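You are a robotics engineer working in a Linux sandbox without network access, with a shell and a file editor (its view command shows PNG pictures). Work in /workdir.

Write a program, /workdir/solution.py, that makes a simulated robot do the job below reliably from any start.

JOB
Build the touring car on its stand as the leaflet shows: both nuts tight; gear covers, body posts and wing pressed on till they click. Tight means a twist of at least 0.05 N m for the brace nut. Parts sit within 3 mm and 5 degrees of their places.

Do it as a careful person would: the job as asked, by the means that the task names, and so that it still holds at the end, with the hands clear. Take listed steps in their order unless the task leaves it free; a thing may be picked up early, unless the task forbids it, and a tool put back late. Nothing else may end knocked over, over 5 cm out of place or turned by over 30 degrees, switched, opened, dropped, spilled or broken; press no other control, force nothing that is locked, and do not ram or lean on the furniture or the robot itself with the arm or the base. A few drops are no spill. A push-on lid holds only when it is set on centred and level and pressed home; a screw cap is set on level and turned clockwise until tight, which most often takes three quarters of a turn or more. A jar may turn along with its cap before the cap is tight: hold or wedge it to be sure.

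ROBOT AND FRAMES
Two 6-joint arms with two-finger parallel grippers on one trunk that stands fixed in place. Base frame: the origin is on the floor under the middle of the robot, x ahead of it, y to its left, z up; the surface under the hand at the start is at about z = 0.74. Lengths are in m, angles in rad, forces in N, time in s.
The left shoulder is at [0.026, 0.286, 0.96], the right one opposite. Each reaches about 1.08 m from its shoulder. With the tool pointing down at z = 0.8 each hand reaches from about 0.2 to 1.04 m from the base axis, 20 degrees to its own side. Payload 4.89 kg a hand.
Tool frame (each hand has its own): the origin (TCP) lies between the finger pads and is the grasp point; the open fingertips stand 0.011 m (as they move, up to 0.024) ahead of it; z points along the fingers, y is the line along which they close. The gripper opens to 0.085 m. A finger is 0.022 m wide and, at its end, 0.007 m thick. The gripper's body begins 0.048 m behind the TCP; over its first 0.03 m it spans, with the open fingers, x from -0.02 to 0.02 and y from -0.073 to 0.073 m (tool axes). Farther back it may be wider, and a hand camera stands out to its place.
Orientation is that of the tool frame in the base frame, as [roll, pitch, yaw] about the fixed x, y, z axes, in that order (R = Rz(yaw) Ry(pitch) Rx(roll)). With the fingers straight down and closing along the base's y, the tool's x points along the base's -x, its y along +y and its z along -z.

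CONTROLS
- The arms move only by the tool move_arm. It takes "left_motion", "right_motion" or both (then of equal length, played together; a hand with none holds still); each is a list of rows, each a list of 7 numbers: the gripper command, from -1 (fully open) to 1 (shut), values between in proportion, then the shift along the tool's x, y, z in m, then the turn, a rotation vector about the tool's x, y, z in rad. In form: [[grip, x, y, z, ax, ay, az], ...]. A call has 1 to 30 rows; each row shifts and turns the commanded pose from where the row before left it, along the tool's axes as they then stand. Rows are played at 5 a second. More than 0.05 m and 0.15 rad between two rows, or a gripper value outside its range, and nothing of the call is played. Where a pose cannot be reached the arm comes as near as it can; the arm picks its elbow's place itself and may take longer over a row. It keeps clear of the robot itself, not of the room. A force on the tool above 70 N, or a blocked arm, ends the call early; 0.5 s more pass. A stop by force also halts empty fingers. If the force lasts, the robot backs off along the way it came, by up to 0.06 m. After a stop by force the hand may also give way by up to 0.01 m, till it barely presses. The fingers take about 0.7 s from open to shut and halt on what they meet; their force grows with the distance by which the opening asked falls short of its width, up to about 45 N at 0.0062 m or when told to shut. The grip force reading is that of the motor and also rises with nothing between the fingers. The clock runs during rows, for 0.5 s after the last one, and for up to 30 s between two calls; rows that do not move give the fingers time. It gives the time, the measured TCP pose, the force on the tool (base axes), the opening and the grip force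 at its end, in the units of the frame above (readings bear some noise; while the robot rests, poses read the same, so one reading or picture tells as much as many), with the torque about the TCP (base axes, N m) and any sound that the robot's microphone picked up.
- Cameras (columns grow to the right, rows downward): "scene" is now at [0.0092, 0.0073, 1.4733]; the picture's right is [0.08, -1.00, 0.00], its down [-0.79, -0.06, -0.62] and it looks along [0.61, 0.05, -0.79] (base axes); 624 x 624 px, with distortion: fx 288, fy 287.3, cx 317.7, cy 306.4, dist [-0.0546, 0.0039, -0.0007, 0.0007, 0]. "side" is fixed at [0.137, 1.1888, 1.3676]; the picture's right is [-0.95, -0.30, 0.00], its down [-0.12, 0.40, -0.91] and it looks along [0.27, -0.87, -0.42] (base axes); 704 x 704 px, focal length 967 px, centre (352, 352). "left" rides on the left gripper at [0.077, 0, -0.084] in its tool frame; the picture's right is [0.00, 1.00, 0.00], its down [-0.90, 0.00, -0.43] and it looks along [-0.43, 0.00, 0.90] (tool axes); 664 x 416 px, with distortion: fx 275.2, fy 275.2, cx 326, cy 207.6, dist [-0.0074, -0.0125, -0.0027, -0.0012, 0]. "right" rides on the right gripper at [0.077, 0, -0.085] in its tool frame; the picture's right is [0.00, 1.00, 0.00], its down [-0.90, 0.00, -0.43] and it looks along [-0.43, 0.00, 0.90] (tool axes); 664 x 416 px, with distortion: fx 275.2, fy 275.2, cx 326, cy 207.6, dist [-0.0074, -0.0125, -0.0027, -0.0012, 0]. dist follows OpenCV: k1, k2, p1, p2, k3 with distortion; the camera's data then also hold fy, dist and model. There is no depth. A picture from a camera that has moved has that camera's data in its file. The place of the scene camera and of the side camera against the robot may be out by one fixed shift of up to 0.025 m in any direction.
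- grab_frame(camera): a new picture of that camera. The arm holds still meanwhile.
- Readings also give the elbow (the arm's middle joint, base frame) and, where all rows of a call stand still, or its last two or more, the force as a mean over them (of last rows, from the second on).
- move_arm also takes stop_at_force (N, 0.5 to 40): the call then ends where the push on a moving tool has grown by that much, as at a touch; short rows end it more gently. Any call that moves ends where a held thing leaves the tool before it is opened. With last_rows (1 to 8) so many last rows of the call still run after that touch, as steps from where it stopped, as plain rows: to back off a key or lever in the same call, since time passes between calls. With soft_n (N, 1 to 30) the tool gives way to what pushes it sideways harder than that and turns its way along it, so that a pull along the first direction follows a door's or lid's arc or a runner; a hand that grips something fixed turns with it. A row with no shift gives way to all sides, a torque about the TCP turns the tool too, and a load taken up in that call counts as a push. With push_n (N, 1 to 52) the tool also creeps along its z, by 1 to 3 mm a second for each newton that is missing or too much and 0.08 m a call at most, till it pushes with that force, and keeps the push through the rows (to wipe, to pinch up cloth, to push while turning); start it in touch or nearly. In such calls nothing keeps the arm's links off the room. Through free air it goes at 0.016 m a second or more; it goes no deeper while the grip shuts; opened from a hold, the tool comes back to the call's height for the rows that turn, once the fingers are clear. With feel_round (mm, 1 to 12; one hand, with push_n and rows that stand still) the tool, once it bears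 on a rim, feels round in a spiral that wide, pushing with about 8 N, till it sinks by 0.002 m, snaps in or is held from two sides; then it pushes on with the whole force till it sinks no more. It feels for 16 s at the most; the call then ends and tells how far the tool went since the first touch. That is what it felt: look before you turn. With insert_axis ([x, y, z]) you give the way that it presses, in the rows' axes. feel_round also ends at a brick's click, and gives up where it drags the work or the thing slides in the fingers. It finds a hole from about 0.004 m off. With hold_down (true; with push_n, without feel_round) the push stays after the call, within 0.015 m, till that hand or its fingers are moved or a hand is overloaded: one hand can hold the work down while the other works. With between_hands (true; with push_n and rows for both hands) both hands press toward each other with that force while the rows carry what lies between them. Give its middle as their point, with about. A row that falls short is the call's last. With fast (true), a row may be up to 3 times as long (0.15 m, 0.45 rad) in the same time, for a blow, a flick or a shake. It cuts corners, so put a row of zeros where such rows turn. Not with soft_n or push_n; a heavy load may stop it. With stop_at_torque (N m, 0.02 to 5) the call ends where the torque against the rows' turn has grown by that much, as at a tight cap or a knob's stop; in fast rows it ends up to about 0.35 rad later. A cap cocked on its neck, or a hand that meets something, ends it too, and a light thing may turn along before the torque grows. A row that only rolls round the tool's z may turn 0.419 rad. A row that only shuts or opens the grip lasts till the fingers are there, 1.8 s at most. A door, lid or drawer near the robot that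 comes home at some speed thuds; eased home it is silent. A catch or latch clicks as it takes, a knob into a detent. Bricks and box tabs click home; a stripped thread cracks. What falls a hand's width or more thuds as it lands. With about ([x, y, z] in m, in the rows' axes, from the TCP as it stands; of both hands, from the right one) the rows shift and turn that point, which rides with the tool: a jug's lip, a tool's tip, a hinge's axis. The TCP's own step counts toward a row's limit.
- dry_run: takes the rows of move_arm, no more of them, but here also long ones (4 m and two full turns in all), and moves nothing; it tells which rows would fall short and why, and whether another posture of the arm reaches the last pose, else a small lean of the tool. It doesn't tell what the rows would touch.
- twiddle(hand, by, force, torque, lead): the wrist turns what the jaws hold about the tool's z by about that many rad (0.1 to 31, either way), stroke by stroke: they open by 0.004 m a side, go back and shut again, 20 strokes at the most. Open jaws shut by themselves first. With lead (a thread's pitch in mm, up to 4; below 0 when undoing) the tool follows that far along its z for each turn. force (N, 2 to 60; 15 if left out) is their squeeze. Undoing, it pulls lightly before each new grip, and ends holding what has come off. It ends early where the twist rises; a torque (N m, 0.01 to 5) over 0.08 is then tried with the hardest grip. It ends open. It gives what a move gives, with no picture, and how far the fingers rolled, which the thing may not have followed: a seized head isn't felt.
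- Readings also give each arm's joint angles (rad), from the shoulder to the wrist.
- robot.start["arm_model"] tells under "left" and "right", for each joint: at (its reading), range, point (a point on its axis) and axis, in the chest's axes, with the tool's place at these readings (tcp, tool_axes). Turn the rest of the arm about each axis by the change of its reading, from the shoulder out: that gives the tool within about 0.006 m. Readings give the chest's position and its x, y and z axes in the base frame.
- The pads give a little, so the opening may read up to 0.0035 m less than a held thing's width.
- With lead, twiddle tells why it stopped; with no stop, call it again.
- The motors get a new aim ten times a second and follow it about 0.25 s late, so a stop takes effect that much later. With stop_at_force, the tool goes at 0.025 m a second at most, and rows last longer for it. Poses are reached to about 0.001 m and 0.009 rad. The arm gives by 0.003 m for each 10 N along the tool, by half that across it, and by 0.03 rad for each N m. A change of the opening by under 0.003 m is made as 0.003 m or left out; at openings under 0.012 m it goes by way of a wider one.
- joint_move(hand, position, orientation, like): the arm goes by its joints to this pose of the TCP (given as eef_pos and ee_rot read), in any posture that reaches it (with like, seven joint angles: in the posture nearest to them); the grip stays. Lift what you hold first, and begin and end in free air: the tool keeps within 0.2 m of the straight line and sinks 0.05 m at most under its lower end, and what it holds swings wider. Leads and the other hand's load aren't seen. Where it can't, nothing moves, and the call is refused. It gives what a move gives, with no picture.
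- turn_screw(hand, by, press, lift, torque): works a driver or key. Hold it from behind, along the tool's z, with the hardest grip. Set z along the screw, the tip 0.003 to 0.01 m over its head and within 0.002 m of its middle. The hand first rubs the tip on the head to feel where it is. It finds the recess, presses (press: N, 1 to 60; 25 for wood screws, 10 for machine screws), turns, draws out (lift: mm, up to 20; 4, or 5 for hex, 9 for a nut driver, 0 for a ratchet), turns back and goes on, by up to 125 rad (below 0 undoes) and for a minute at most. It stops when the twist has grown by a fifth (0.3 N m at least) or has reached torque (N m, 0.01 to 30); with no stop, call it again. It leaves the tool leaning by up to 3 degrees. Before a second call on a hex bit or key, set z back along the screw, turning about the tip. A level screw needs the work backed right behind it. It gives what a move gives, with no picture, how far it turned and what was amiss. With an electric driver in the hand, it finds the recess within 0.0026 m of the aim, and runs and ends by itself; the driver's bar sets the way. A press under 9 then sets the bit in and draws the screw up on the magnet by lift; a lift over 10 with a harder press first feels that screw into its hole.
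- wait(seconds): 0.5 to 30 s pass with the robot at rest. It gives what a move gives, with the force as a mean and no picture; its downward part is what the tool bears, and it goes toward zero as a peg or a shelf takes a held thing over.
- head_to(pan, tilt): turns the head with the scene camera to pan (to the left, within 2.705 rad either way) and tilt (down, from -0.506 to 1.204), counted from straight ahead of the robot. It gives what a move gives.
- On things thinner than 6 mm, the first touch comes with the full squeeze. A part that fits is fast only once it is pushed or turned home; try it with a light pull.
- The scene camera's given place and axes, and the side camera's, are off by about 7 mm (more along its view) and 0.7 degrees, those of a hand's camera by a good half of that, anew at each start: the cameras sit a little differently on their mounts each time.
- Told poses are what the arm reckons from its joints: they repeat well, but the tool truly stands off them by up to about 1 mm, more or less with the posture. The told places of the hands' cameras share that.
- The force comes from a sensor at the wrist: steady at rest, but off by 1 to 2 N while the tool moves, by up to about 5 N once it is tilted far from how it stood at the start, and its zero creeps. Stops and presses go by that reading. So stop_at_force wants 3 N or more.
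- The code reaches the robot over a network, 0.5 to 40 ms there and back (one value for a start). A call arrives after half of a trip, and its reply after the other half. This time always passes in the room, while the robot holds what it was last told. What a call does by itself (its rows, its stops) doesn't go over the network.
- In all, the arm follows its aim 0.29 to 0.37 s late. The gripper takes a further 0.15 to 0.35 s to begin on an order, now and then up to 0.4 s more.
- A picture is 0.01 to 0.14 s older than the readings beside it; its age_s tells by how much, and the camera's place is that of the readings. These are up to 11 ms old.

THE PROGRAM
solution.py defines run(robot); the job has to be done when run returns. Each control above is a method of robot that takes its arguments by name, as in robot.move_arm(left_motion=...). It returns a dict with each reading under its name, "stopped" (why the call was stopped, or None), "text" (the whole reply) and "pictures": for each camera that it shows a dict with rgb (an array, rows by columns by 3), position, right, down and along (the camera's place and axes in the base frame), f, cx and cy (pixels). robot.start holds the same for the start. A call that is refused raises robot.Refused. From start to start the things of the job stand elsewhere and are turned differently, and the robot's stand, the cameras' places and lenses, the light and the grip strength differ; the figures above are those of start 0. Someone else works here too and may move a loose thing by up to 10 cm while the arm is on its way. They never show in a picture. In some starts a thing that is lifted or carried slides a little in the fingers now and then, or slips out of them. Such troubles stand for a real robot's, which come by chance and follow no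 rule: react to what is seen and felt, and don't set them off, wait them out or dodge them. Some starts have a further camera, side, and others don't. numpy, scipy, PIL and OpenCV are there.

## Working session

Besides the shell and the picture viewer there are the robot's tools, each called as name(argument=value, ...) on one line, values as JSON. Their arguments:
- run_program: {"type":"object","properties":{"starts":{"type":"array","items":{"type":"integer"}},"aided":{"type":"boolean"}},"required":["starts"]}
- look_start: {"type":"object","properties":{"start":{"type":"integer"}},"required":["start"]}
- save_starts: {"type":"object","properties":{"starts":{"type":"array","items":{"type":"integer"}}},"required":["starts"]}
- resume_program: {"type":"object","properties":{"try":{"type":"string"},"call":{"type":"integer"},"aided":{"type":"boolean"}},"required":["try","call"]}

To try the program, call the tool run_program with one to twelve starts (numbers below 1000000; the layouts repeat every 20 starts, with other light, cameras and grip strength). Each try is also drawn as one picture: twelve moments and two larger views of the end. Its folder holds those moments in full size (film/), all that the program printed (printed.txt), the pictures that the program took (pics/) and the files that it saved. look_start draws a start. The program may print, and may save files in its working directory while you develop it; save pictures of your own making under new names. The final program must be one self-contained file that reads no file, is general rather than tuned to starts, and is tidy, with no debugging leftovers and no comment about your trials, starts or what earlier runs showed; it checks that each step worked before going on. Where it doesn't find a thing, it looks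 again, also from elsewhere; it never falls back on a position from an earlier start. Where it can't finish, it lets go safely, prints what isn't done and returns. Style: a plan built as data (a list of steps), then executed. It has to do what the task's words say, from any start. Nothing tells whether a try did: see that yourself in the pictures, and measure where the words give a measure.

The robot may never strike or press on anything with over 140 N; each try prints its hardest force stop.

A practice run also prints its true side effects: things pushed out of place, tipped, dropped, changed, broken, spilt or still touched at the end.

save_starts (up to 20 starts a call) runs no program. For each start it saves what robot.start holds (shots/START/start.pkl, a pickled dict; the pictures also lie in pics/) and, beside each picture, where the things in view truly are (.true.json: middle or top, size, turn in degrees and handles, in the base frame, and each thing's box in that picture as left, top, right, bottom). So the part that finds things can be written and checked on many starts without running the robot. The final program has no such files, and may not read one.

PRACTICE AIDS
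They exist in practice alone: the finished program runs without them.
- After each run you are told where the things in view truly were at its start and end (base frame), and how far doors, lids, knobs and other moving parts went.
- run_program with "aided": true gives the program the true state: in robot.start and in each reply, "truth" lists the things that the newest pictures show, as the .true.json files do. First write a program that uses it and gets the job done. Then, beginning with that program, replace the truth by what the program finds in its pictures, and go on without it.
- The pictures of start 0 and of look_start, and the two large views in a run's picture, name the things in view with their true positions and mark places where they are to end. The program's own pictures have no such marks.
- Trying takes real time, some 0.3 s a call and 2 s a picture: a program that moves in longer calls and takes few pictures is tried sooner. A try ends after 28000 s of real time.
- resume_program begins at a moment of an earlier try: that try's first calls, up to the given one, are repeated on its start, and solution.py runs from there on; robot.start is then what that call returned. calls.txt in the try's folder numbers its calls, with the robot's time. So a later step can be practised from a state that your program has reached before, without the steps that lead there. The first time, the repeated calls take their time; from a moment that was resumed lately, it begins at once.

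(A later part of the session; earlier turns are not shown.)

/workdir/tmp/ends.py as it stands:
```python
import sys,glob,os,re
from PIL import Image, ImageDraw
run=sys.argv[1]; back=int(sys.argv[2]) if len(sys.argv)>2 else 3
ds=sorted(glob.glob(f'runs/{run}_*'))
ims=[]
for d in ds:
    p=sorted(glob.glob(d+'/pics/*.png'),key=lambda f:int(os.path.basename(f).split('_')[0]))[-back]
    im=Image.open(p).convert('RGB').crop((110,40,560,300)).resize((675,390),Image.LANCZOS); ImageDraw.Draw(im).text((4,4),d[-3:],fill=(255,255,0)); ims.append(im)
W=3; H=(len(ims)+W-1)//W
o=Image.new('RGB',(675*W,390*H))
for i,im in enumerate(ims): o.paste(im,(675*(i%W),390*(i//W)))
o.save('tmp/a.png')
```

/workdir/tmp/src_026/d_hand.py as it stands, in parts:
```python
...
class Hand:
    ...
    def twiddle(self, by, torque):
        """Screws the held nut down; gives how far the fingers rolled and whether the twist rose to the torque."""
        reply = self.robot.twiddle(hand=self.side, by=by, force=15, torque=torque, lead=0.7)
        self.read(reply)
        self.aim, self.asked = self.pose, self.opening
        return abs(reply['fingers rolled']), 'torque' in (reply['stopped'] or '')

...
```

run_program(starts=[714,802,803,805,807,808,811,812,815,817])

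```text
start 714: the program ran to its end; ended at 1907 s after 813 calls; force stops 0; side effects: none; picture: runs/028_start714/film.png
truly, at the start (base frame, m): drive battery middle [0.535, 0.182, 0.757], turned -90.0 degrees; battery brace middle [0.557, 0.036, 0.758], turned 106.0 degrees; receiver middle [0.653, -0.195, 0.756], turned 100.0 degrees; steering servo middle [0.518, -0.149, 0.764], turned 26.0 degrees; speed control middle [0.64, 0.037, 0.758], turned -82.0 degrees; drive motor middle [0.534, -0.241, 0.765], turned -90.0 degrees; wheel axle middle [0.732, 0.133, 0.778], turned -90.0 degrees; wheel axle middle [0.687, -0.338, 0.778], turned 89.0 degrees; drive shaft middle [0.534, -0.376, 0.769], turned -90.0 degrees; top deck middle [0.602, -0.108, 0.762], turned -90.0 degrees; foam bumper middle [0.59, 0.165, 0.756], turned 161.0 degrees; brace nut middle [0.584, 0.247, 0.754], turned -143.0 degrees; brace nut middle [0.706, -0.531, 0.746], turned 2.0 degrees; gear cover middle [0.768, 0.255, 0.755], turned -38.0 degrees; gear cover middle [0.77, -0.528, 0.747], turned 152.0 degrees; body post middle [0.472, 0.256, 0.746], turned -154.0 degrees
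truly, at the end (base frame, m): drive battery middle [0.697, -0.122, 0.779], turned 90.0 degrees; battery brace middle [0.697, -0.122, 0.795], turned -90.0 degrees; receiver middle [0.697, -0.052, 0.778], turned 90.0 degrees; steering servo middle [0.765, -0.049, 0.786], turned -90.0 degrees; speed control middle [0.765, -0.092, 0.78], turned -91.0 degrees; drive motor middle [0.758, -0.143, 0.79], turned -90.0 degrees; wheel axle middle [0.732, -0.009, 0.79], turned -90.0 degrees; wheel axle middle [0.731, -0.208, 0.79], turned 90.0 degrees; drive shaft middle [0.733, -0.108, 0.79], turned -90.0 degrees; top deck middle [0.733, -0.108, 0.817], turned 90.0 degrees; foam bumper middle [0.733, 0.046, 0.778], turned -91.0 degrees; brace nut middle [0.697, -0.076, 0.799], turned -23.0 degrees; brace nut middle [0.697, -0.168, 0.799], turned -169.0 degrees; gear cover middle [0.733, -0.008, 0.801], turned 90.0 degrees; gear cover middle [0.732, -0.208, 0.801], turned 90.0 degrees; body post middle [0.733, 0.023, 0.83], turned 101.0 degrees
The car is built.

start 802: the program ran to its end; ended at 2142 s after 950 calls; force stops 0; side effects: none; picture: runs/028_start802/film.png
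truly, at the start (base frame, m): drive battery middle [0.414, 0.398, 0.757], turned -30.0 degrees; battery brace middle [0.405, 0.254, 0.754], turned 93.0 degrees; receiver middle [0.561, 0.254, 0.756], turned 45.0 degrees; steering servo middle [0.416, 0.118, 0.764], turned -172.0 degrees; speed control middle [0.549, 0.174, 0.758], turned -98.0 degrees; drive motor middle [0.42, 0.01, 0.762], turned 83.0 degrees; wheel axle middle [0.632, 0.332, 0.778], turned -90.0 degrees; wheel axle middle [0.596, -0.143, 0.778], turned -75.0 degrees; drive shaft middle [0.434, -0.176, 0.769], turned -90.0 degrees; top deck middle [0.502, 0.092, 0.762], turned -90.0 degrees; foam bumper middle [0.5, 0.324, 0.756], turned 0.0 degrees; brace nut middle [0.45, 0.472, 0.748], turned 15.0 degrees; brace nut middle [0.675, -0.322, 0.746], turned 162.0 degrees; gear cover middle [0.731, 0.439, 0.752], turned 104.0 degrees; gear cover middle [0.573, -0.327, 0.747], turned -31.0 degrees; body post middle [0.574, 0.421, 0.754], turned 140.0 degrees
truly, at the end (base frame, m): drive battery middle [0.598, 0.08, 0.779], turned -90.0 degrees; battery brace middle [0.597, 0.079, 0.795], turned -90.0 degrees; receiver middle [0.597, 0.149, 0.778], turned 90.0 degrees; steering servo middle [0.665, 0.153, 0.786], turned -89.0 degrees; speed control middle [0.665, 0.11, 0.78], turned -90.0 degrees; drive motor middle [0.659, 0.058, 0.79], turned -90.0 degrees; wheel axle middle [0.632, 0.193, 0.79], turned -90.0 degrees; wheel axle middle [0.632, -0.006, 0.79], turned -90.0 degrees; drive shaft middle [0.633, 0.094, 0.79], turned -90.0 degrees; top deck middle [0.632, 0.093, 0.817], turned 90.0 degrees; foam bumper middle [0.632, 0.248, 0.778], turned -90.0 degrees; brace nut middle [0.597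, 0.125, 0.799], turned 74.0 degrees; brace nut middle [0.598, 0.033, 0.799], turned 5.0 degrees; gear cover middle [0.632, 0.193, 0.801], turned 90.0 degrees; gear cover middle [0.633, -0.007, 0.801], turned -90.0 degrees; body post middle [0.632, 0.224, 0.83], turned 55.0 degrees
Trying again: the servo slipped out of the fingers.
Trying again: the deck slipped out of the fingers.
Trying again: the post slipped out of the fingers.
Trying again: the bumper slipped out of the fingers.
The car is built.

start 803: the program ran to its end; ended at 1980 s after 859 calls; force stops 0; side effects: none; picture: runs/028_start803/film.png
truly, at the start (base frame, m): drive battery middle [0.615, 0.316, 0.757], turned -10.0 degrees; battery brace middle [0.619, 0.15, 0.754], turned 177.0 degrees; receiver middle [0.779, -0.083, 0.756], turned 56.0 degrees; steering servo middle [0.749, 0.016, 0.764], turned -17.0 degrees; speed control middle [0.616, 0.006, 0.758], turned 30.0 degrees; drive motor middle [0.634, -0.091, 0.765], turned -90.0 degrees; wheel axle middle [0.832, 0.283, 0.778], turned -90.0 degrees; wheel axle middle [0.832, -0.201, 0.778], turned -90.0 degrees; drive shaft middle [0.634, -0.226, 0.769], turned -90.0 degrees; top deck middle [0.702, 0.042, 0.762], turned -90.0 degrees; foam bumper middle [0.72, 0.306, 0.756], turned -177.0 degrees; brace nut middle [0.811, 0.421, 0.746], turned 109.0 degrees; brace nut middle [0.667, -0.358, 0.746], turned -82.0 degrees; gear cover middle [0.663, 0.421, 0.752], turned -168.0 degrees; gear cover middle [0.872, -0.374, 0.747], turned -119.0 degrees; body post middle [0.938, 0.404, 0.746], turned 180.0 degrees
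truly, at the end (base frame, m): drive battery middle [0.797, 0.028, 0.779], turned -90.0 degrees; battery brace middle [0.797, 0.029, 0.795], turned 90.0 degrees; receiver middle [0.797, 0.098, 0.778], turned 90.0 degrees; steering servo middle [0.865, 0.101, 0.786], turned -90.0 degrees; speed control middle [0.865, 0.058, 0.78], turned 89.0 degrees; drive motor middle [0.858, 0.007, 0.79], turned -90.0 degrees; wheel axle middle [0.833, 0.141, 0.79], turned -90.0 degrees; wheel axle middle [0.832, -0.059, 0.79], turned -90.0 degrees; drive shaft middle [0.832, 0.041, 0.79], turned -90.0 degrees; top deck middle [0.832, 0.042, 0.817], turned 90.0 degrees; foam bumper middle [0.833, 0.196, 0.778], turned -89.0 degrees; brace nut middle [0.797, 0.074, 0.799], turned 64.0 degrees; brace nut middle [0.797, -0.018, 0.799], turned 128.0 degrees; gear cover middle [0.833, 0.142, 0.801], turned -90.0 degrees; gear cover middle [0.832, -0.058, 0.801], turned 89.0 degrees; body post middle [0.833, 0.173, 0.83], turned 168.0 degrees
The car is built.

start 805: the program ran to its end; ended at 1890 s after 837 calls; force stops 0; side effects: none; picture: runs/028_start805/film.png
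truly, at the start (base frame, m): drive battery middle [0.568, 0.204, 0.757], turned 178.0 degrees; battery brace middle [0.477, 0.103, 0.754], turned -141.0 degrees; receiver middle [0.617, 0.001, 0.756], turned -169.0 degrees; steering servo middle [0.485, -0.1, 0.764], turned -90.0 degrees; speed control middle [0.502, -0.174, 0.758], turned 116.0 degrees; drive motor middle [0.484, -0.241, 0.765], turned -90.0 degrees; wheel axle middle [0.682, 0.133, 0.778], turned -90.0 degrees; wheel axle middle [0.682, -0.351, 0.778], turned -90.0 degrees; drive shaft middle [0.484, -0.376, 0.769], turned -90.0 degrees; top deck middle [0.552, -0.108, 0.762], turned -90.0 degrees; foam bumper middle [0.55, 0.124, 0.756], turned 0.0 degrees; brace nut middle [0.573, 0.246, 0.754], turned -95.0 degrees; brace nut middle [0.732, -0.469, 0.754], turned -164.0 degrees; gear cover middle [0.649, 0.247, 0.755], turned -60.0 degrees; gear cover middle [0.65, -0.507, 0.747], turned 131.0 degrees; body post middle [0.704, 0.266, 0.746], turned -90.0 degrees
truly, at the end (base frame, m): drive battery middle [0.648, -0.121, 0.779], turned -90.0 degrees; battery brace middle [0.647, -0.122, 0.795], turned 91.0 degrees; receiver middle [0.648, -0.051, 0.778], turned -90.0 degrees; steering servo middle [0.715, -0.047, 0.786], turned -90.0 degrees; speed control middle [0.716, -0.091, 0.78], turned 90.0 degrees; drive motor middle [0.709, -0.142, 0.79], turned -90.0 degrees; wheel axle middle [0.683, -0.008, 0.79], turned -90.0 degrees; wheel axle middle [0.682, -0.208, 0.79], turned -90.0 degrees; drive shaft middle [0.682, -0.108, 0.79], turned -90.0 degrees; top deck middle [0.682, -0.108, 0.817], turned 90.0 degrees; foam bumper middle [0.681, 0.047, 0.778], turned -89.0 degrees; brace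 nut middle [0.647, -0.076, 0.799], turned -56.0 degrees; brace nut middle [0.648, -0.168, 0.799], turned 7.0 degrees; gear cover middle [0.682, -0.007, 0.801], turned -90.0 degrees; gear cover middle [0.683, -0.207, 0.801], turned 90.0 degrees; body post middle [0.682, 0.024, 0.83], turned 161.0 degrees
The car is built.

start 807: the program ran to its end; ended at 2080 s after 890 calls; force stops 0; side effects: none; picture: runs/028_start807/film.png
truly, at the start (base frame, m): drive battery middle [0.635, 0.182, 0.757], turned -90.0 degrees; battery brace middle [0.615, 0.078, 0.754], turned -56.0 degrees; receiver middle [0.751, -0.134, 0.756], turned -4.0 degrees; steering servo middle [0.635, -0.099, 0.764], turned -90.0 degrees; speed control middle [0.615, -0.051, 0.758], turned -177.0 degrees; drive motor middle [0.615, -0.175, 0.762], turned -78.0 degrees; wheel axle middle [0.832, 0.133, 0.778], turned -90.0 degrees; wheel axle middle [0.832, -0.351, 0.778], turned -90.0 degrees; drive shaft middle [0.634, -0.376, 0.769], turned -90.0 degrees; top deck middle [0.702, -0.108, 0.762], turned -90.0 degrees; foam bumper middle [0.699, 0.124, 0.756], turned 0.0 degrees; brace nut middle [0.786, 0.232, 0.754], turned -22.0 degrees; brace nut middle [0.691, -0.441, 0.754], turned 10.0 degrees; gear cover middle [0.85, 0.253, 0.755], turned 51.0 degrees; gear cover middle [0.786, -0.476, 0.754], turned 127.0 degrees; body post middle [0.736, 0.247, 0.754], turned -132.0 degrees
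truly, at the end (base frame, m): drive battery middle [0.797, -0.123, 0.779], turned 90.0 degrees; battery brace middle [0.797, -0.123, 0.795], turned -91.0 degrees; receiver middle [0.798, -0.052, 0.778], turned 89.0 degrees; steering servo middle [0.866, -0.05, 0.786], turned -91.0 degrees; speed control middle [0.865, -0.093, 0.78], turned 89.0 degrees; drive motor middle [0.86, -0.144, 0.79], turned -90.0 degrees; wheel axle middle [0.833, -0.008, 0.79], turned 90.0 degrees; wheel axle middle [0.831, -0.209, 0.79], turned -90.0 degrees; drive shaft middle [0.832, -0.11, 0.79], turned -90.0 degrees; top deck middle [0.832, -0.109, 0.817], turned 89.0 degrees; foam bumper middle [0.834, 0.046, 0.778], turned -91.0 degrees; brace nut middle [0.798, -0.077, 0.799], turned 161.0 degrees; brace nut middle [0.797, -0.169, 0.799], turned -173.0 degrees; gear cover middle [0.833, -0.009, 0.801], turned 89.0 degrees; gear cover middle [0.831, -0.209, 0.801], turned 89.0 degrees; body post middle [0.833, 0.022, 0.83], turned 56.0 degrees
Trying again: the battery is no longer where it was.
Trying again: the servo slipped out of the fingers.
Trying again: the bumper slipped out of the fingers.
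The car is built.

start 808: the program ran to its end; ended at 2074 s after 893 calls; force stops 0; side effects: none; picture: runs/028_start808/film.png
truly, at the start (base frame, m): drive battery middle [0.523, 0.293, 0.757], turned 0.0 degrees; battery brace middle [0.509, 0.255, 0.754], turned -179.0 degrees; receiver middle [0.652, 0.121, 0.756], turned -28.0 degrees; steering servo middle [0.538, 0.0, 0.764], turned -143.0 degrees; speed control middle [0.648, 0.191, 0.758], turned 88.0 degrees; drive motor middle [0.534, -0.091, 0.765], turned -90.0 degrees; wheel axle middle [0.732, 0.283, 0.778], turned -90.0 degrees; wheel axle middle [0.732, -0.201, 0.778], turned -90.0 degrees; drive shaft middle [0.534, -0.226, 0.769], turned -90.0 degrees; top deck middle [0.602, 0.042, 0.762], turned -90.0 degrees; foam bumper middle [0.6, 0.274, 0.756], turned 0.0 degrees; brace nut middle [0.518, 0.405, 0.754], turned -108.0 degrees; brace nut middle [0.683, -0.356, 0.746], turned -36.0 degrees; gear cover middle [0.578, 0.382, 0.755], turned -71.0 degrees; gear cover middle [0.649, -0.29, 0.755], turned 135.0 degrees; body post middle [0.826, 0.378, 0.754], turned 50.0 degrees
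truly, at the end (base frame, m): drive battery middle [0.697, 0.027, 0.779], turned -89.0 degrees; battery brace middle [0.697, 0.027, 0.795], turned 91.0 degrees; receiver middle [0.696, 0.097, 0.778], turned 90.0 degrees; steering servo middle [0.764, 0.101, 0.786], turned -89.0 degrees; speed control middle [0.765, 0.058, 0.78], turned 91.0 degrees; drive motor middle [0.759, 0.006, 0.79], turned -89.0 degrees; wheel axle middle [0.73, 0.141, 0.79], turned -89.0 degrees; wheel axle middle [0.733, -0.059, 0.79], turned -89.0 degrees; drive shaft middle [0.732, 0.041, 0.79], turned -89.0 degrees; top deck middle [0.732, 0.041, 0.817], turned 91.0 degrees; foam bumper middle [0.73, 0.196, 0.778], turned -88.0 degrees; brace nut middle [0.697, 0.073, 0.799], turned -42.0 degrees; brace nut middle [0.698, -0.019, 0.799], turned 165.0 degrees; gear cover middle [0.731, 0.141, 0.801], turned -89.0 degrees; gear cover middle [0.733, -0.059, 0.801], turned 91.0 degrees; body post middle [0.73, 0.172, 0.83], turned -167.0 degrees
Trying again: the wing slipped out of the fingers.
Trying again: the fingers met something at the wing.
The car is built.

start 811: the program ran to its end; ended at 2278 s after 994 calls; force stops 0; side effects: none; picture: runs/028_start811/film.png
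truly, at the start (base frame, m): drive battery middle [0.572, 0.353, 0.757], turned -143.0 degrees; battery brace middle [0.565, 0.208, 0.754], turned 152.0 degrees; receiver middle [0.691, 0.156, 0.756], turned -18.0 degrees; steering servo middle [0.551, 0.009, 0.764], turned 57.0 degrees; speed control middle [0.603, -0.015, 0.758], turned -91.0 degrees; drive motor middle [0.584, -0.091, 0.765], turned -90.0 degrees; wheel axle middle [0.782, 0.283, 0.778], turned -90.0 degrees; wheel axle middle [0.782, -0.201, 0.778], turned -90.0 degrees; drive shaft middle [0.584, -0.226, 0.769], turned -90.0 degrees; top deck middle [0.652, 0.042, 0.762], turned -90.0 degrees; foam bumper middle [0.649, 0.274, 0.756], turned 0.0 degrees; brace nut middle [0.891, 0.409, 0.746], turned -102.0 degrees; brace nut middle [0.65, -0.264, 0.754], turned -25.0 degrees; gear cover middle [0.832, 0.364, 0.755], turned -90.0 degrees; gear cover middle [0.761, -0.306, 0.755], turned -172.0 degrees; body post middle [0.545, 0.415, 0.749], turned 11.0 degrees
truly, at the end (base frame, m): drive battery middle [0.747, 0.028, 0.779], turned 90.0 degrees; battery brace middle [0.747, 0.028, 0.795], turned 90.0 degrees; receiver middle [0.748, 0.099, 0.778], turned 90.0 degrees; steering servo middle [0.816, 0.102, 0.786], turned -91.0 degrees; speed control middle [0.815, 0.059, 0.78], turned -91.0 degrees; drive motor middle [0.808, 0.008, 0.79], turned -90.0 degrees; wheel axle middle [0.783, 0.143, 0.79], turned -91.0 degrees; wheel axle middle [0.781, -0.058, 0.79], turned -90.0 degrees; drive shaft middle [0.782, 0.043, 0.79], turned -91.0 degrees; top deck middle [0.782, 0.042, 0.817], turned 89.0 degrees; foam bumper middle [0.784, 0.197, 0.778], turned -90.0 degrees; brace nut middle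 [0.747, -0.017, 0.799], turned 43.0 degrees; brace nut middle [0.747, 0.075, 0.799], turned -18.0 degrees; gear cover middle [0.783, 0.142, 0.801], turned -91.0 degrees; gear cover middle [0.781, -0.058, 0.801], turned 89.0 degrees; body post middle [0.783, 0.173, 0.83], turned -46.0 degrees
Trying again: the axle slipped out of the fingers.
Trying again: the fingers met something at the wing.
Trying again: the wing slipped out of the fingers.
Trying again: the fingers met something at the wing.
The car is built.

start 812: the program ran to its end; ended at 1978 s after 849 calls; force stops 0; side effects: none; picture: runs/028_start812/film.png
truly, at the start (base frame, m): drive battery middle [0.435, 0.282, 0.757], turned -90.0 degrees; battery brace middle [0.407, 0.181, 0.754], turned -70.0 degrees; receiver middle [0.565, 0.095, 0.756], turned 35.0 degrees; steering servo middle [0.462, -0.109, 0.764], turned 27.0 degrees; speed control middle [0.544, 0.035, 0.758], turned -175.0 degrees; drive motor middle [0.437, -0.045, 0.762], turned 4.0 degrees; wheel axle middle [0.632, 0.233, 0.778], turned -90.0 degrees; wheel axle middle [0.632, -0.251, 0.778], turned -90.0 degrees; drive shaft middle [0.434, -0.276, 0.769], turned -90.0 degrees; top deck middle [0.502, -0.008, 0.762], turned -90.0 degrees; foam bumper middle [0.721, 0.063, 0.756], turned -162.0 degrees; brace nut middle [0.634, 0.346, 0.754], turned -43.0 degrees; brace nut middle [0.648, -0.417, 0.746], turned 161.0 degrees; gear cover middle [0.702, 0.346, 0.755], turned -65.0 degrees; gear cover middle [0.515, -0.387, 0.751], turned -179.0 degrees; body post middle [0.537, 0.33, 0.754], turned 55.0 degrees
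truly, at the end (base frame, m): drive battery middle [0.597, -0.021, 0.779], turned 90.0 degrees; battery brace middle [0.597, -0.021, 0.795], turned -90.0 degrees; receiver middle [0.598, 0.05, 0.778], turned 90.0 degrees; steering servo middle [0.666, 0.053, 0.786], turned -90.0 degrees; speed control middle [0.666, 0.01, 0.78], turned -90.0 degrees; drive motor middle [0.659, -0.042, 0.79], turned -91.0 degrees; wheel axle middle [0.632, 0.093, 0.79], turned -90.0 degrees; wheel axle middle [0.631, -0.107, 0.79], turned -91.0 degrees; drive shaft middle [0.632, -0.007, 0.79], turned -90.0 degrees; top deck middle [0.632, -0.007, 0.817], turned 90.0 degrees; foam bumper middle [0.633, 0.148, 0.778], turned -90.0 degrees; brace nut middle [0.597, 0.025, 0.799], turned 144.0 degrees; brace nut middle [0.597, -0.067, 0.799], turned 11.0 degrees; gear cover middle [0.633, 0.093, 0.801], turned -91.0 degrees; gear cover middle [0.632, -0.107, 0.801], turned 90.0 degrees; body post middle [0.633, 0.124, 0.83], turned 153.0 degrees
Trying again: the motor slipped out of the fingers.
The car is built.

start 815: the program ran to its end; ended at 2075 s after 904 calls; force stops 0; side effects: none; picture: runs/028_start815/film.png
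truly, at the start (base frame, m): drive battery middle [0.561, 0.277, 0.757], turned 13.0 degrees; battery brace middle [0.585, 0.157, 0.762], turned -90.0 degrees; receiver middle [0.821, 0.121, 0.756], turned 92.0 degrees; steering servo middle [0.692, -0.046, 0.764], turned -18.0 degrees; speed control middle [0.614, -0.044, 0.758], turned 87.0 degrees; drive motor middle [0.584, -0.141, 0.765], turned -90.0 degrees; wheel axle middle [0.782, 0.233, 0.778], turned -90.0 degrees; wheel axle middle [0.782, -0.251, 0.778], turned -90.0 degrees; drive shaft middle [0.584, -0.276, 0.769], turned -90.0 degrees; top deck middle [0.652, -0.008, 0.762], turned -90.0 degrees; foam bumper middle [0.65, 0.224, 0.756], turned 0.0 degrees; brace nut middle [0.857, 0.337, 0.754], turned -83.0 degrees; brace nut middle [0.801, -0.384, 0.746], turned -56.0 degrees; gear cover middle [0.796, 0.313, 0.755], turned -148.0 degrees; gear cover middle [0.667, -0.423, 0.747], turned -104.0 degrees; body post middle [0.671, 0.335, 0.754], turned -20.0 degrees
truly, at the end (base frame, m): drive battery middle [0.747, -0.022, 0.779], turned -90.0 degrees; battery brace middle [0.746, -0.022, 0.795], turned 89.0 degrees; receiver middle [0.748, 0.048, 0.778], turned 89.0 degrees; steering servo middle [0.815, 0.05, 0.786], turned -91.0 degrees; speed control middle [0.815, 0.008, 0.78], turned 89.0 degrees; drive motor middle [0.808, -0.044, 0.79], turned -91.0 degrees; wheel axle middle [0.783, 0.091, 0.79], turned -91.0 degrees; wheel axle middle [0.781, -0.109, 0.79], turned -91.0 degrees; drive shaft middle [0.782, -0.009, 0.79], turned -91.0 degrees; top deck middle [0.783, -0.009, 0.817], turned 89.0 degrees; foam bumper middle [0.784, 0.146, 0.778], turned -90.0 degrees; brace nut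 middle [0.748, 0.024, 0.799], turned -82.0 degrees; brace nut middle [0.746, -0.068, 0.799], turned 81.0 degrees; gear cover middle [0.783, 0.091, 0.801], turned -91.0 degrees; gear cover middle [0.781, -0.109, 0.801], turned 89.0 degrees; body post middle [0.784, 0.122, 0.83], turned 101.0 degrees
The car is built.

start 817: the program ran to its end; ended at 2013 s after 906 calls; force stops 0; side effects: none; picture: runs/028_start817/film.png
truly, at the start (base frame, m): drive battery middle [0.647, 0.355, 0.757], turned 10.0 degrees; battery brace middle [0.517, 0.215, 0.76], turned -114.0 degrees; receiver middle [0.662, -0.074, 0.756], turned -99.0 degrees; steering servo middle [0.535, 0.05, 0.764], turned -90.0 degrees; speed control middle [0.535, -0.01, 0.758], turned -90.0 degrees; drive motor middle [0.534, -0.091, 0.765], turned -90.0 degrees; wheel axle middle [0.732, 0.283, 0.778], turned -90.0 degrees; wheel axle middle [0.732, -0.201, 0.778], turned -90.0 degrees; drive shaft middle [0.534, -0.226, 0.769], turned -90.0 degrees; top deck middle [0.602, 0.042, 0.762], turned -90.0 degrees; foam bumper middle [0.52, 0.308, 0.756], turned 101.0 degrees; brace nut middle [0.658, 0.42, 0.746], turned 32.0 degrees; brace nut middle [0.782, -0.316, 0.754], turned -147.0 degrees; gear cover middle [0.782, 0.364, 0.755], turned -90.0 degrees; gear cover middle [0.693, -0.356, 0.747], turned -158.0 degrees; body post middle [0.721, 0.407, 0.754], turned 142.0 degrees
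truly, at the end (base frame, m): drive battery middle [0.696, 0.028, 0.779], turned 89.0 degrees; battery brace middle [0.697, 0.027, 0.795], turned 89.0 degrees; receiver middle [0.698, 0.099, 0.778], turned 89.0 degrees; steering servo middle [0.766, 0.101, 0.786], turned -91.0 degrees; speed control middle [0.765, 0.058, 0.78], turned -91.0 degrees; drive motor middle [0.758, 0.006, 0.79], turned -91.0 degrees; wheel axle middle [0.733, 0.141, 0.79], turned -91.0 degrees; wheel axle middle [0.73, -0.059, 0.79], turned -91.0 degrees; drive shaft middle [0.732, 0.042, 0.79], turned -91.0 degrees; top deck middle [0.732, 0.042, 0.817], turned 89.0 degrees; foam bumper middle [0.734, 0.196, 0.778], turned -91.0 degrees; brace nut middle [0.697, 0.074, 0.799], turned 1.0 degrees; brace nut middle [0.696, -0.018, 0.799], turned 65.0 degrees; gear cover middle [0.733, 0.142, 0.801], turned -91.0 degrees; gear cover middle [0.731, -0.058, 0.801], turned 89.0 degrees; body post middle [0.734, 0.173, 0.83], turned -166.0 degrees
Trying again: the fingers did not close well on the post.
Trying again: the fingers did not close well on the post.
Trying again: the fingers did not close well on the bumper.
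The car is built.
```

```bash
cd /workdir; python tmp/ends.py 028 3; for s in 714 802 803 805 807 808 811 812 815 817; do echo $s snaps $(grep "press" runs/028_start$s/notes.txt | grep -o snap | wc -l) tight $(grep -c "twiddle.*True" runs/028_start$s/notes.txt); done; for s in 808 811; do echo == $s; sed -n '/ wing (152/,/bumper (-151/p' runs/028_start$s/notes.txt | cut -c1-210; done; echo == 817; grep -B5 "did not close" runs/028_start817/notes.txt | cut -c1-210
```

```text
714 snaps 5 tight 2
802 snaps 5 tight 2
803 snaps 5 tight 2
805 snaps 5 tight 2
807 snaps 5 tight 2
808 snaps 5 tight 2
811 snaps 5 tight 2
812 snaps 5 tight 2
815 snaps 5 tight 2
817 snaps 5 tight 2
== 808
 718  1708 wing (152.2 0 51)
 726  1723   located wing 0.82 ([231.4 -127.4 18.2] 0 90) (0.87 0.00)
 726  1723   move right seat c3.1 w30+12/8 tip[4.8 22.0 19.0] lean 0/0 pull 0
 731  1736     before grasp (([0.1 -0.0 0.0] 0.22 0.65 0.94) ([0.1 -0.0 0.0] 0.22 0.65 0.94))
 734  1741     gripped 30.0 of 30.3 off [0.1 0.2 -0.4] [0.0 0.1 -0.0] [0.8 -0.1 0.2]
 736  1744     right (stopped in row 4 (right hand): the held thing left the tool; the commanded pose is now the measured one) [0.4 0.2 0.3]
 736  1744 !! Trying again: the wing slipped out of the fingers.
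 736  1744 wing (152.2 0 51)
 745  1766   found wing 0.75 ([204.4 -103.8 12.2] 49 106) 0
 752  1780   located wing 0.77 ([204.0 -103.6 12.2] 49 106) (0.39 0.00)
 752  1780   move right aside c2.9 w19+12/10 tip[0.4 0.0 6.0] lean 26/26 pull 0
 757  1791     before grasp (([-0.1 -0.1 0.5] 0.07 0.46 0.58) ([-0.0 -0.1 0.4] 0.08 0.47 0.58))
 759  1793     right (stopped in row 6 (right hand): the force on the tool changed by as much as was asked; the commanded pose now lies on the row's line, as far along as the tool got) [0.4 -0.4 0.3]
 759  1793 !! Trying again: the fingers met something at the wing.
 760  1795 wing (152.2 0 51)
 768  1810   located wing 0.78 ([204.1 -103.2 12.0] 49 106) (0.41 0.00)
 768  1810   move left aside c2.9 w19+12/10 tip[0.4 0.0 6.0] lean 26/26 pull 0
 775  1832     before grasp (([-0.9 -0.5 0.0] 0.25 0.62 0.95) ([-0.9 -0.5 0.0] 0.25 0.62 0.95))
 779  1838     gripped 18.8 of 18.8 off [0.3 -0.5 -0.2] [0.1 -0.0 -0.1] [0.8 0.5 1.9]
 782  1841     load ([0.1 -0.3 -0.0] -0.01)
 786  1856     load ([0.1 0.2 -0.0] -0.01)
 790  1863     laid ([351.6 -130.6 12.1] 49 0)
 790  1863 wing (152.2 0 51)
 801  1891   located wing 0.80 ([350.8 -130.0 12.2] 49 0) (0.97 0.00)
 801  1891   move right seat c3.9 w30+12/8 tip[4.8 22.0 22.0] lean 49/0 pull 0
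 806  1904     before grasp (([0.1 0.2 -0.1] 0.20 0.61 0.94) ([0.1 0.2 -0.1] 0.20 0.61 0.94))
 810  1910     gripped 30.0 of 30.3 off [0.1 -0.4 0.3] [-0.2 0.1 0.2] [0.4 -0.1 -0.6]
 813  1913     load ([0.3 0.1 -0.0] 0.00)
 816  1920     car [0.4 0.2 -0.1] [0.1 -0.2 -0.1] 0.47 571
 816  1920     load ([0.6 0.2 0.0] 0.02)
 818  1923     down 7.81 off [0.1 0.2 -0.1] [0.2 0.0] [1.3 0.4 0.5] 30.0
 819  1925     bear 9 5 [0.6 0.0 -8.7] [0.2 -0.4 1.8] ()
 829  1941     car [0.1 0.2 -0.3] [-0.1 -0.1 0.0] 0.51 2127
 829  1941     seated (([0.3 -0.1 0.2] 0.65 0.65 0.87) ([0.3 -0.1 0.2] 0.65 0.65 0.87) ([0.7 0.4 1.9] 3.40 0.50 0.86))
 836  1958     touch left [1.5 0.9 0.0] [0.7 0.0 1.5]
 837  1960     touch right [-0.5 -0.2 1.8] [0.7 0.2 1.8]
 838  1961     press (([733.6 137.8 837.3] [0.3 0.3 4.5]) ([733.2 -109.8 854.3] [0.2 0.1 4.9])) ()
 839  1963     press (([733.8 137.8 837.1] [-0.8 0.8 10.1]) ([733.4 -109.6 854.1] [-0.6 -0.5 10.2])) ()
 840  1964     press (([734.0 137.6 836.8] [0.9 0.4 13.6]) ([733.2 -109.8 854.0] [0.5 0.9 14.0])) ()
 841  1965     press (([734.0 137.6 836.7] [-0.1 1.4 17.9]) ([732.9 -109.8 853.0] [-0.3 -1.8 18.0])) (heard: snap)
 842  1966     press (([733.4 137.6 837.5] [1.0 0.2 2.2]) ([733.2 -109.7 853.7] [0.8 -0.9 1.5])) ()
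 843  1968     press (([733.7 137.7 862.6] [0.6 0.1 0.9]) ([733.3 -109.8 879.2] [0.6 -0.7 0.8])) ()
 847  1978 bumper (-151.5 0 22)
== 811
 733  1743 wing (152.2 0 51)
 741  1761   located wing 0.73 ([402.7 -13.8 5.6] 50 170) (56.0 0.88)
 749  1777   located wing 0.75 ([402.3 -13.6 5.2] 51 170) (0.61 0.01)
 749  1777   move right aside c2.9 w19+12/10 tip[0.4 0.0 6.0] lean 24/26 pull 0
 754  1791     before grasp (([0.0 -0.3 -0.2] 0.18 0.51 0.96) ([0.0 -0.3 -0.2] 0.18 0.51 0.96))
 756  1794     right (stopped in row 6 (right hand): the force on the tool changed by as much as was asked; the commanded pose now lies on the row's line, as far along as the tool got) [-0.4 0.7 1.5]
 756  1794 !! Trying again: the fingers met something at the wing.
 757  1796 wing (152.2 0 51)
 765  1810   located wing 0.81 ([402.2 -13.6 5.2] 50 171) (0.06 0.03)
 765  1810   move right aside c5.0 w19+12/10 tip[-1.3 0.0 -4.9] lean 5/4 pull 0
 770  1825     before grasp (([0.2 -0.2 -0.0] 0.25 0.43 0.60) ([0.3 -0.2 -0.0] 0.62 0.42 0.60))
 774  1831     gripped 18.9 of 18.8 off [0.2 -0.5 0.3] [0.1 -0.1 0.2] [-1.4 -0.6 -0.1]
 777  1834     load ([-0.2 0.0 -0.0] -0.00)
 780  1845     load ([0.1 -0.0 0.0] 0.00)
 785  1854     laid ([352.3 -129.9 14.0] 49 0)
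 785  1854 wing (152.2 0 51)
 794  1869   located wing 0.74 ([352.0 -129.7 13.0] 49 0) (0.75 0.00)
 794  1869   move right seat c3.5 w30+12/8 tip[4.8 22.0 21.0] lean 49/0 pull 0
 799  1884     before grasp (([0.4 0.5 -0.6] 0.17 0.63 0.94) ([0.4 0.5 -0.6] 0.17 0.63 0.94))
 803  1890     gripped 30.0 of 30.3 off [-0.3 0.0 -0.2] [0.2 0.0 0.1] [0.3 2.0 0.8]
 805  1893     right (stopped in row 4 (right hand): the held thing left the tool; the commanded pose is now the measured one) [0.2 2.6 -0.1]
 805  1893 !! Trying again: the wing slipped out of the fingers.
 805  1893 wing (152.2 0 51)
 814  1914   found wing 0.73 ([329.8 -86.0 16.1] 170 168) 0
 821  1928   located wing 0.76 ([329.6 -86.1 16.2] 170 168) (0.18 0.00)
 821  1928   move right aside c2.0 w19+12/10 tip[4.1 0.0 12.6] lean 55/45 pull 0
 826  1942     before grasp (([0.1 0.5 -0.3] 0.09 0.61 0.76) ([1.8 -0.1 0.0] 0.12 0.48 0.75))
 829  1948     gripped 18.9 of 18.8 off [0.1 0.3 -0.5] [0.1 0.1 0.3] [1.1 1.6 2.1]
 832  1951     load ([-0.3 -0.1 0.0] 0.00)
 835  1961     load ([-0.8 -0.1 -0.0] -0.00)
 840  1969     laid ([23.2 -200.6 18.7] 90 -6)
 840  1969 wing (152.2 0 51)
 853  1998   located wing 0.76 ([22.1 -199.9 17.1] 90 58) (1.52 0.01)
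 853  1998   move left aside c2.9 w19+12/10 tip[0.4 0.0 6.0] lean 15/26 pull 0
 858  2009     before grasp (([0.1 -0.6 0.1] 0.06 0.50 0.66) ([0.1 -0.6 0.1] 0.06 0.50 0.66))
 860  2012     left (stopped in row 6 (left hand): the force on the tool changed by as much as was asked; the commanded pose now lies on the row's line, as far along as the tool got) [-0.2 -0.3 0.0]
 860  2012 !! Trying again: the fingers met something at the wing.
 861  2013 wing (152.2 0 51)
 869  2026   located wing 0.74 ([22.2 -200.1 17.0] 90 90) (0.22 0.00)
 869  2026   move right aside c2.9 w19+12/10 tip[0.4 0.0 6.0] lean 15/26 pull 0
 876  2046     before grasp (([-1.0 -0.6 0.5] 0.30 0.49 0.92) ([-1.0 -0.6 0.5] 0.36 0.49 0.92))
 879  2052     gripped 18.9 of 18.8 off [0.3 0.1 -0.1] [0.1 -0.0 -0.1] [-1.5 0.2 -0.4]
 882  2054     load ([-0.3 -0.3 -0.0] -0.00)
 885  2063     load ([-0.2 0.1 -0.0] 0.03)
 889  2071     laid ([351.5 -130.0 10.9] 49 0)
 889  2071 wing (152.2 0 51)
 898  2088   located wing 0.81 ([351.1 -129.9 12.3] 49 -1) (0.45 0.01)
 898  2088   move right seat c3.9 w30+12/8 tip[4.8 22.0 22.0] lean 49/0 pull 0
 903  2102     before grasp (([0.1 0.0 -0.1] 0.17 0.64 0.94) ([0.1 0.0 -0.1] 0.17 0.64 0.94))
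 907  2107     gripped 30.0 of 30.3 off [0.1 0.2 0.5] [0.1 -0.1 0.1] [0.2 1.7 2.7]
 910  2110     load ([-0.0 0.0 -0.0] -0.03)
 913  2117     car [0.0 0.3 -0.1] [0.0 -0.1 -0.2] 0.50 631
 913  2117     load ([0.1 0.1 -0.0] -0.03)
 915  2120     down 7.75 off [-0.1 0.0 -0.2] [-0.0 -0.0] [-1.2 0.7 -0.4] 30.0
 916  2123     bear 9 5 [0.1 -0.2 -8.6] [-0.5 0.2 2.6] ()
 926  2140     car [0.0 -0.2 -0.2] [-0.1 -0.1 0.0] 0.50 1720
 926  2140     seated (([0.1 -0.4 0.3] 0.29 0.57 0.87) ([0.1 -0.4 0.3] 0.29 0.57 0.87) ([0.0 -2.3 0.2] 0.31 0.48 0.85))
 934  2160     touch left [-0.3 0.3 -0.6] [-0.4 -0.6 0.6]
 935  2162     touch right [0.3 -0.5 2.3] [-1.4 0.0 0.6]
 936  2164     press (([784.0 138.1 837.2] [-1.0 -0.2 3.2]) ([780.6 -109.2 854.7] [-1.8 -0.4 5.1])) ()
 937  2165     press (([784.0 138.1 837.0] [-2.3 0.3 8.4]) ([780.7 -109.1 854.6] [-2.2 -0.7 8.9])) ()
 938  2166     press (([784.0 138.1 837.0] [-3.3 0.5 12.3]) ([780.9 -109.3 854.5] [-2.3 0.7 12.4])) ()
 939  2167     press (([784.0 138.1 836.9] [-1.2 -1.4 15.3]) ([780.7 -109.1 854.3] [-1.5 -0.7 17.5])) ()
 940  2169     press (([784.0 138.2 836.8] [-2.2 -1.2 20.6]) ([780.5 -109.4 853.3] [-1.5 0.1 20.0])) (heard: snap)
 941  2170     press (([784.1 138.1 837.3] [-0.4 -0.7 1.7]) ([779.7 -109.2 854.2] [-0.9 -0.2 1.0])) ()
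 942  2171     press (([784.2 138.2 862.5] [-0.8 -0.3 -0.7]) ([780.1 -109.2 879.6] [-2.2 -0.7 -0.2])) ()
 946  2182 bumper (-151.5 0 22)
== 817
 612  1432 post (131 0 65.7)
 621  1455   located post 0.71 ([378.9 -128.7 -0.5] 90 24) (0.99 0.00)
 621  1455   move right aside c6.4 w32+12/10 tip[0.3 2.1 16.0] lean 30/30 pull 0
 626  1468     before grasp (([0.1 -0.4 -0.0] 0.05 0.74 0.82) ([0.1 -0.4 -0.0] 0.05 0.74 0.82))
 630  1473     gripped 24.5 of 32 off [-0.8 -0.2 0.5] [0.1 0.2 0.1] [0.9 0.5 0.9]
 631  1475 !! Trying again: the fingers did not close well on the post.
 632  1477 post (131 0 65.7)
 640  1490   located post 0.80 ([377.9 -131.4 -0.9] 90 16) (2.96 0.15)
 640  1490   move right aside c8.0 w32+12/10 tip[0.5 1.9 16.0] lean 15/15 pull 0
 645  1506     before grasp (([0.1 0.2 0.1] 0.08 0.68 0.66) ([0.1 0.2 0.0] 0.09 0.68 0.66))
 648  1511     gripped 24.1 of 32 off [-0.1 0.1 -0.3] [0.1 0.0 -0.1] [0.6 0.5 2.2]
 649  1513 !! Trying again: the fingers did not close well on the post.
--
 840  1884 bumper (-151.5 0 22)
 849  1900   located bumper 0.84 ([-1.2 -138.5 8.9] 0 -46) (0.86 0.02)
 849  1900   move left seat c5.0 w25+12/8 tip[-1.5 30.0 9.0] lean 0/0 pull 0
 854  1914     before grasp (([0.3 0.0 -0.0] 0.00 0.63 0.91) ([0.3 0.0 -0.0] 0.00 0.63 0.91))
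 857  1919     gripped 18.4 of 25 off [0.6 -0.1 -0.3] [-0.1 0.2 0.2] [0.2 -0.4 1.0]
 858  1920 !! Trying again: the fingers did not close well on the bumper.
```

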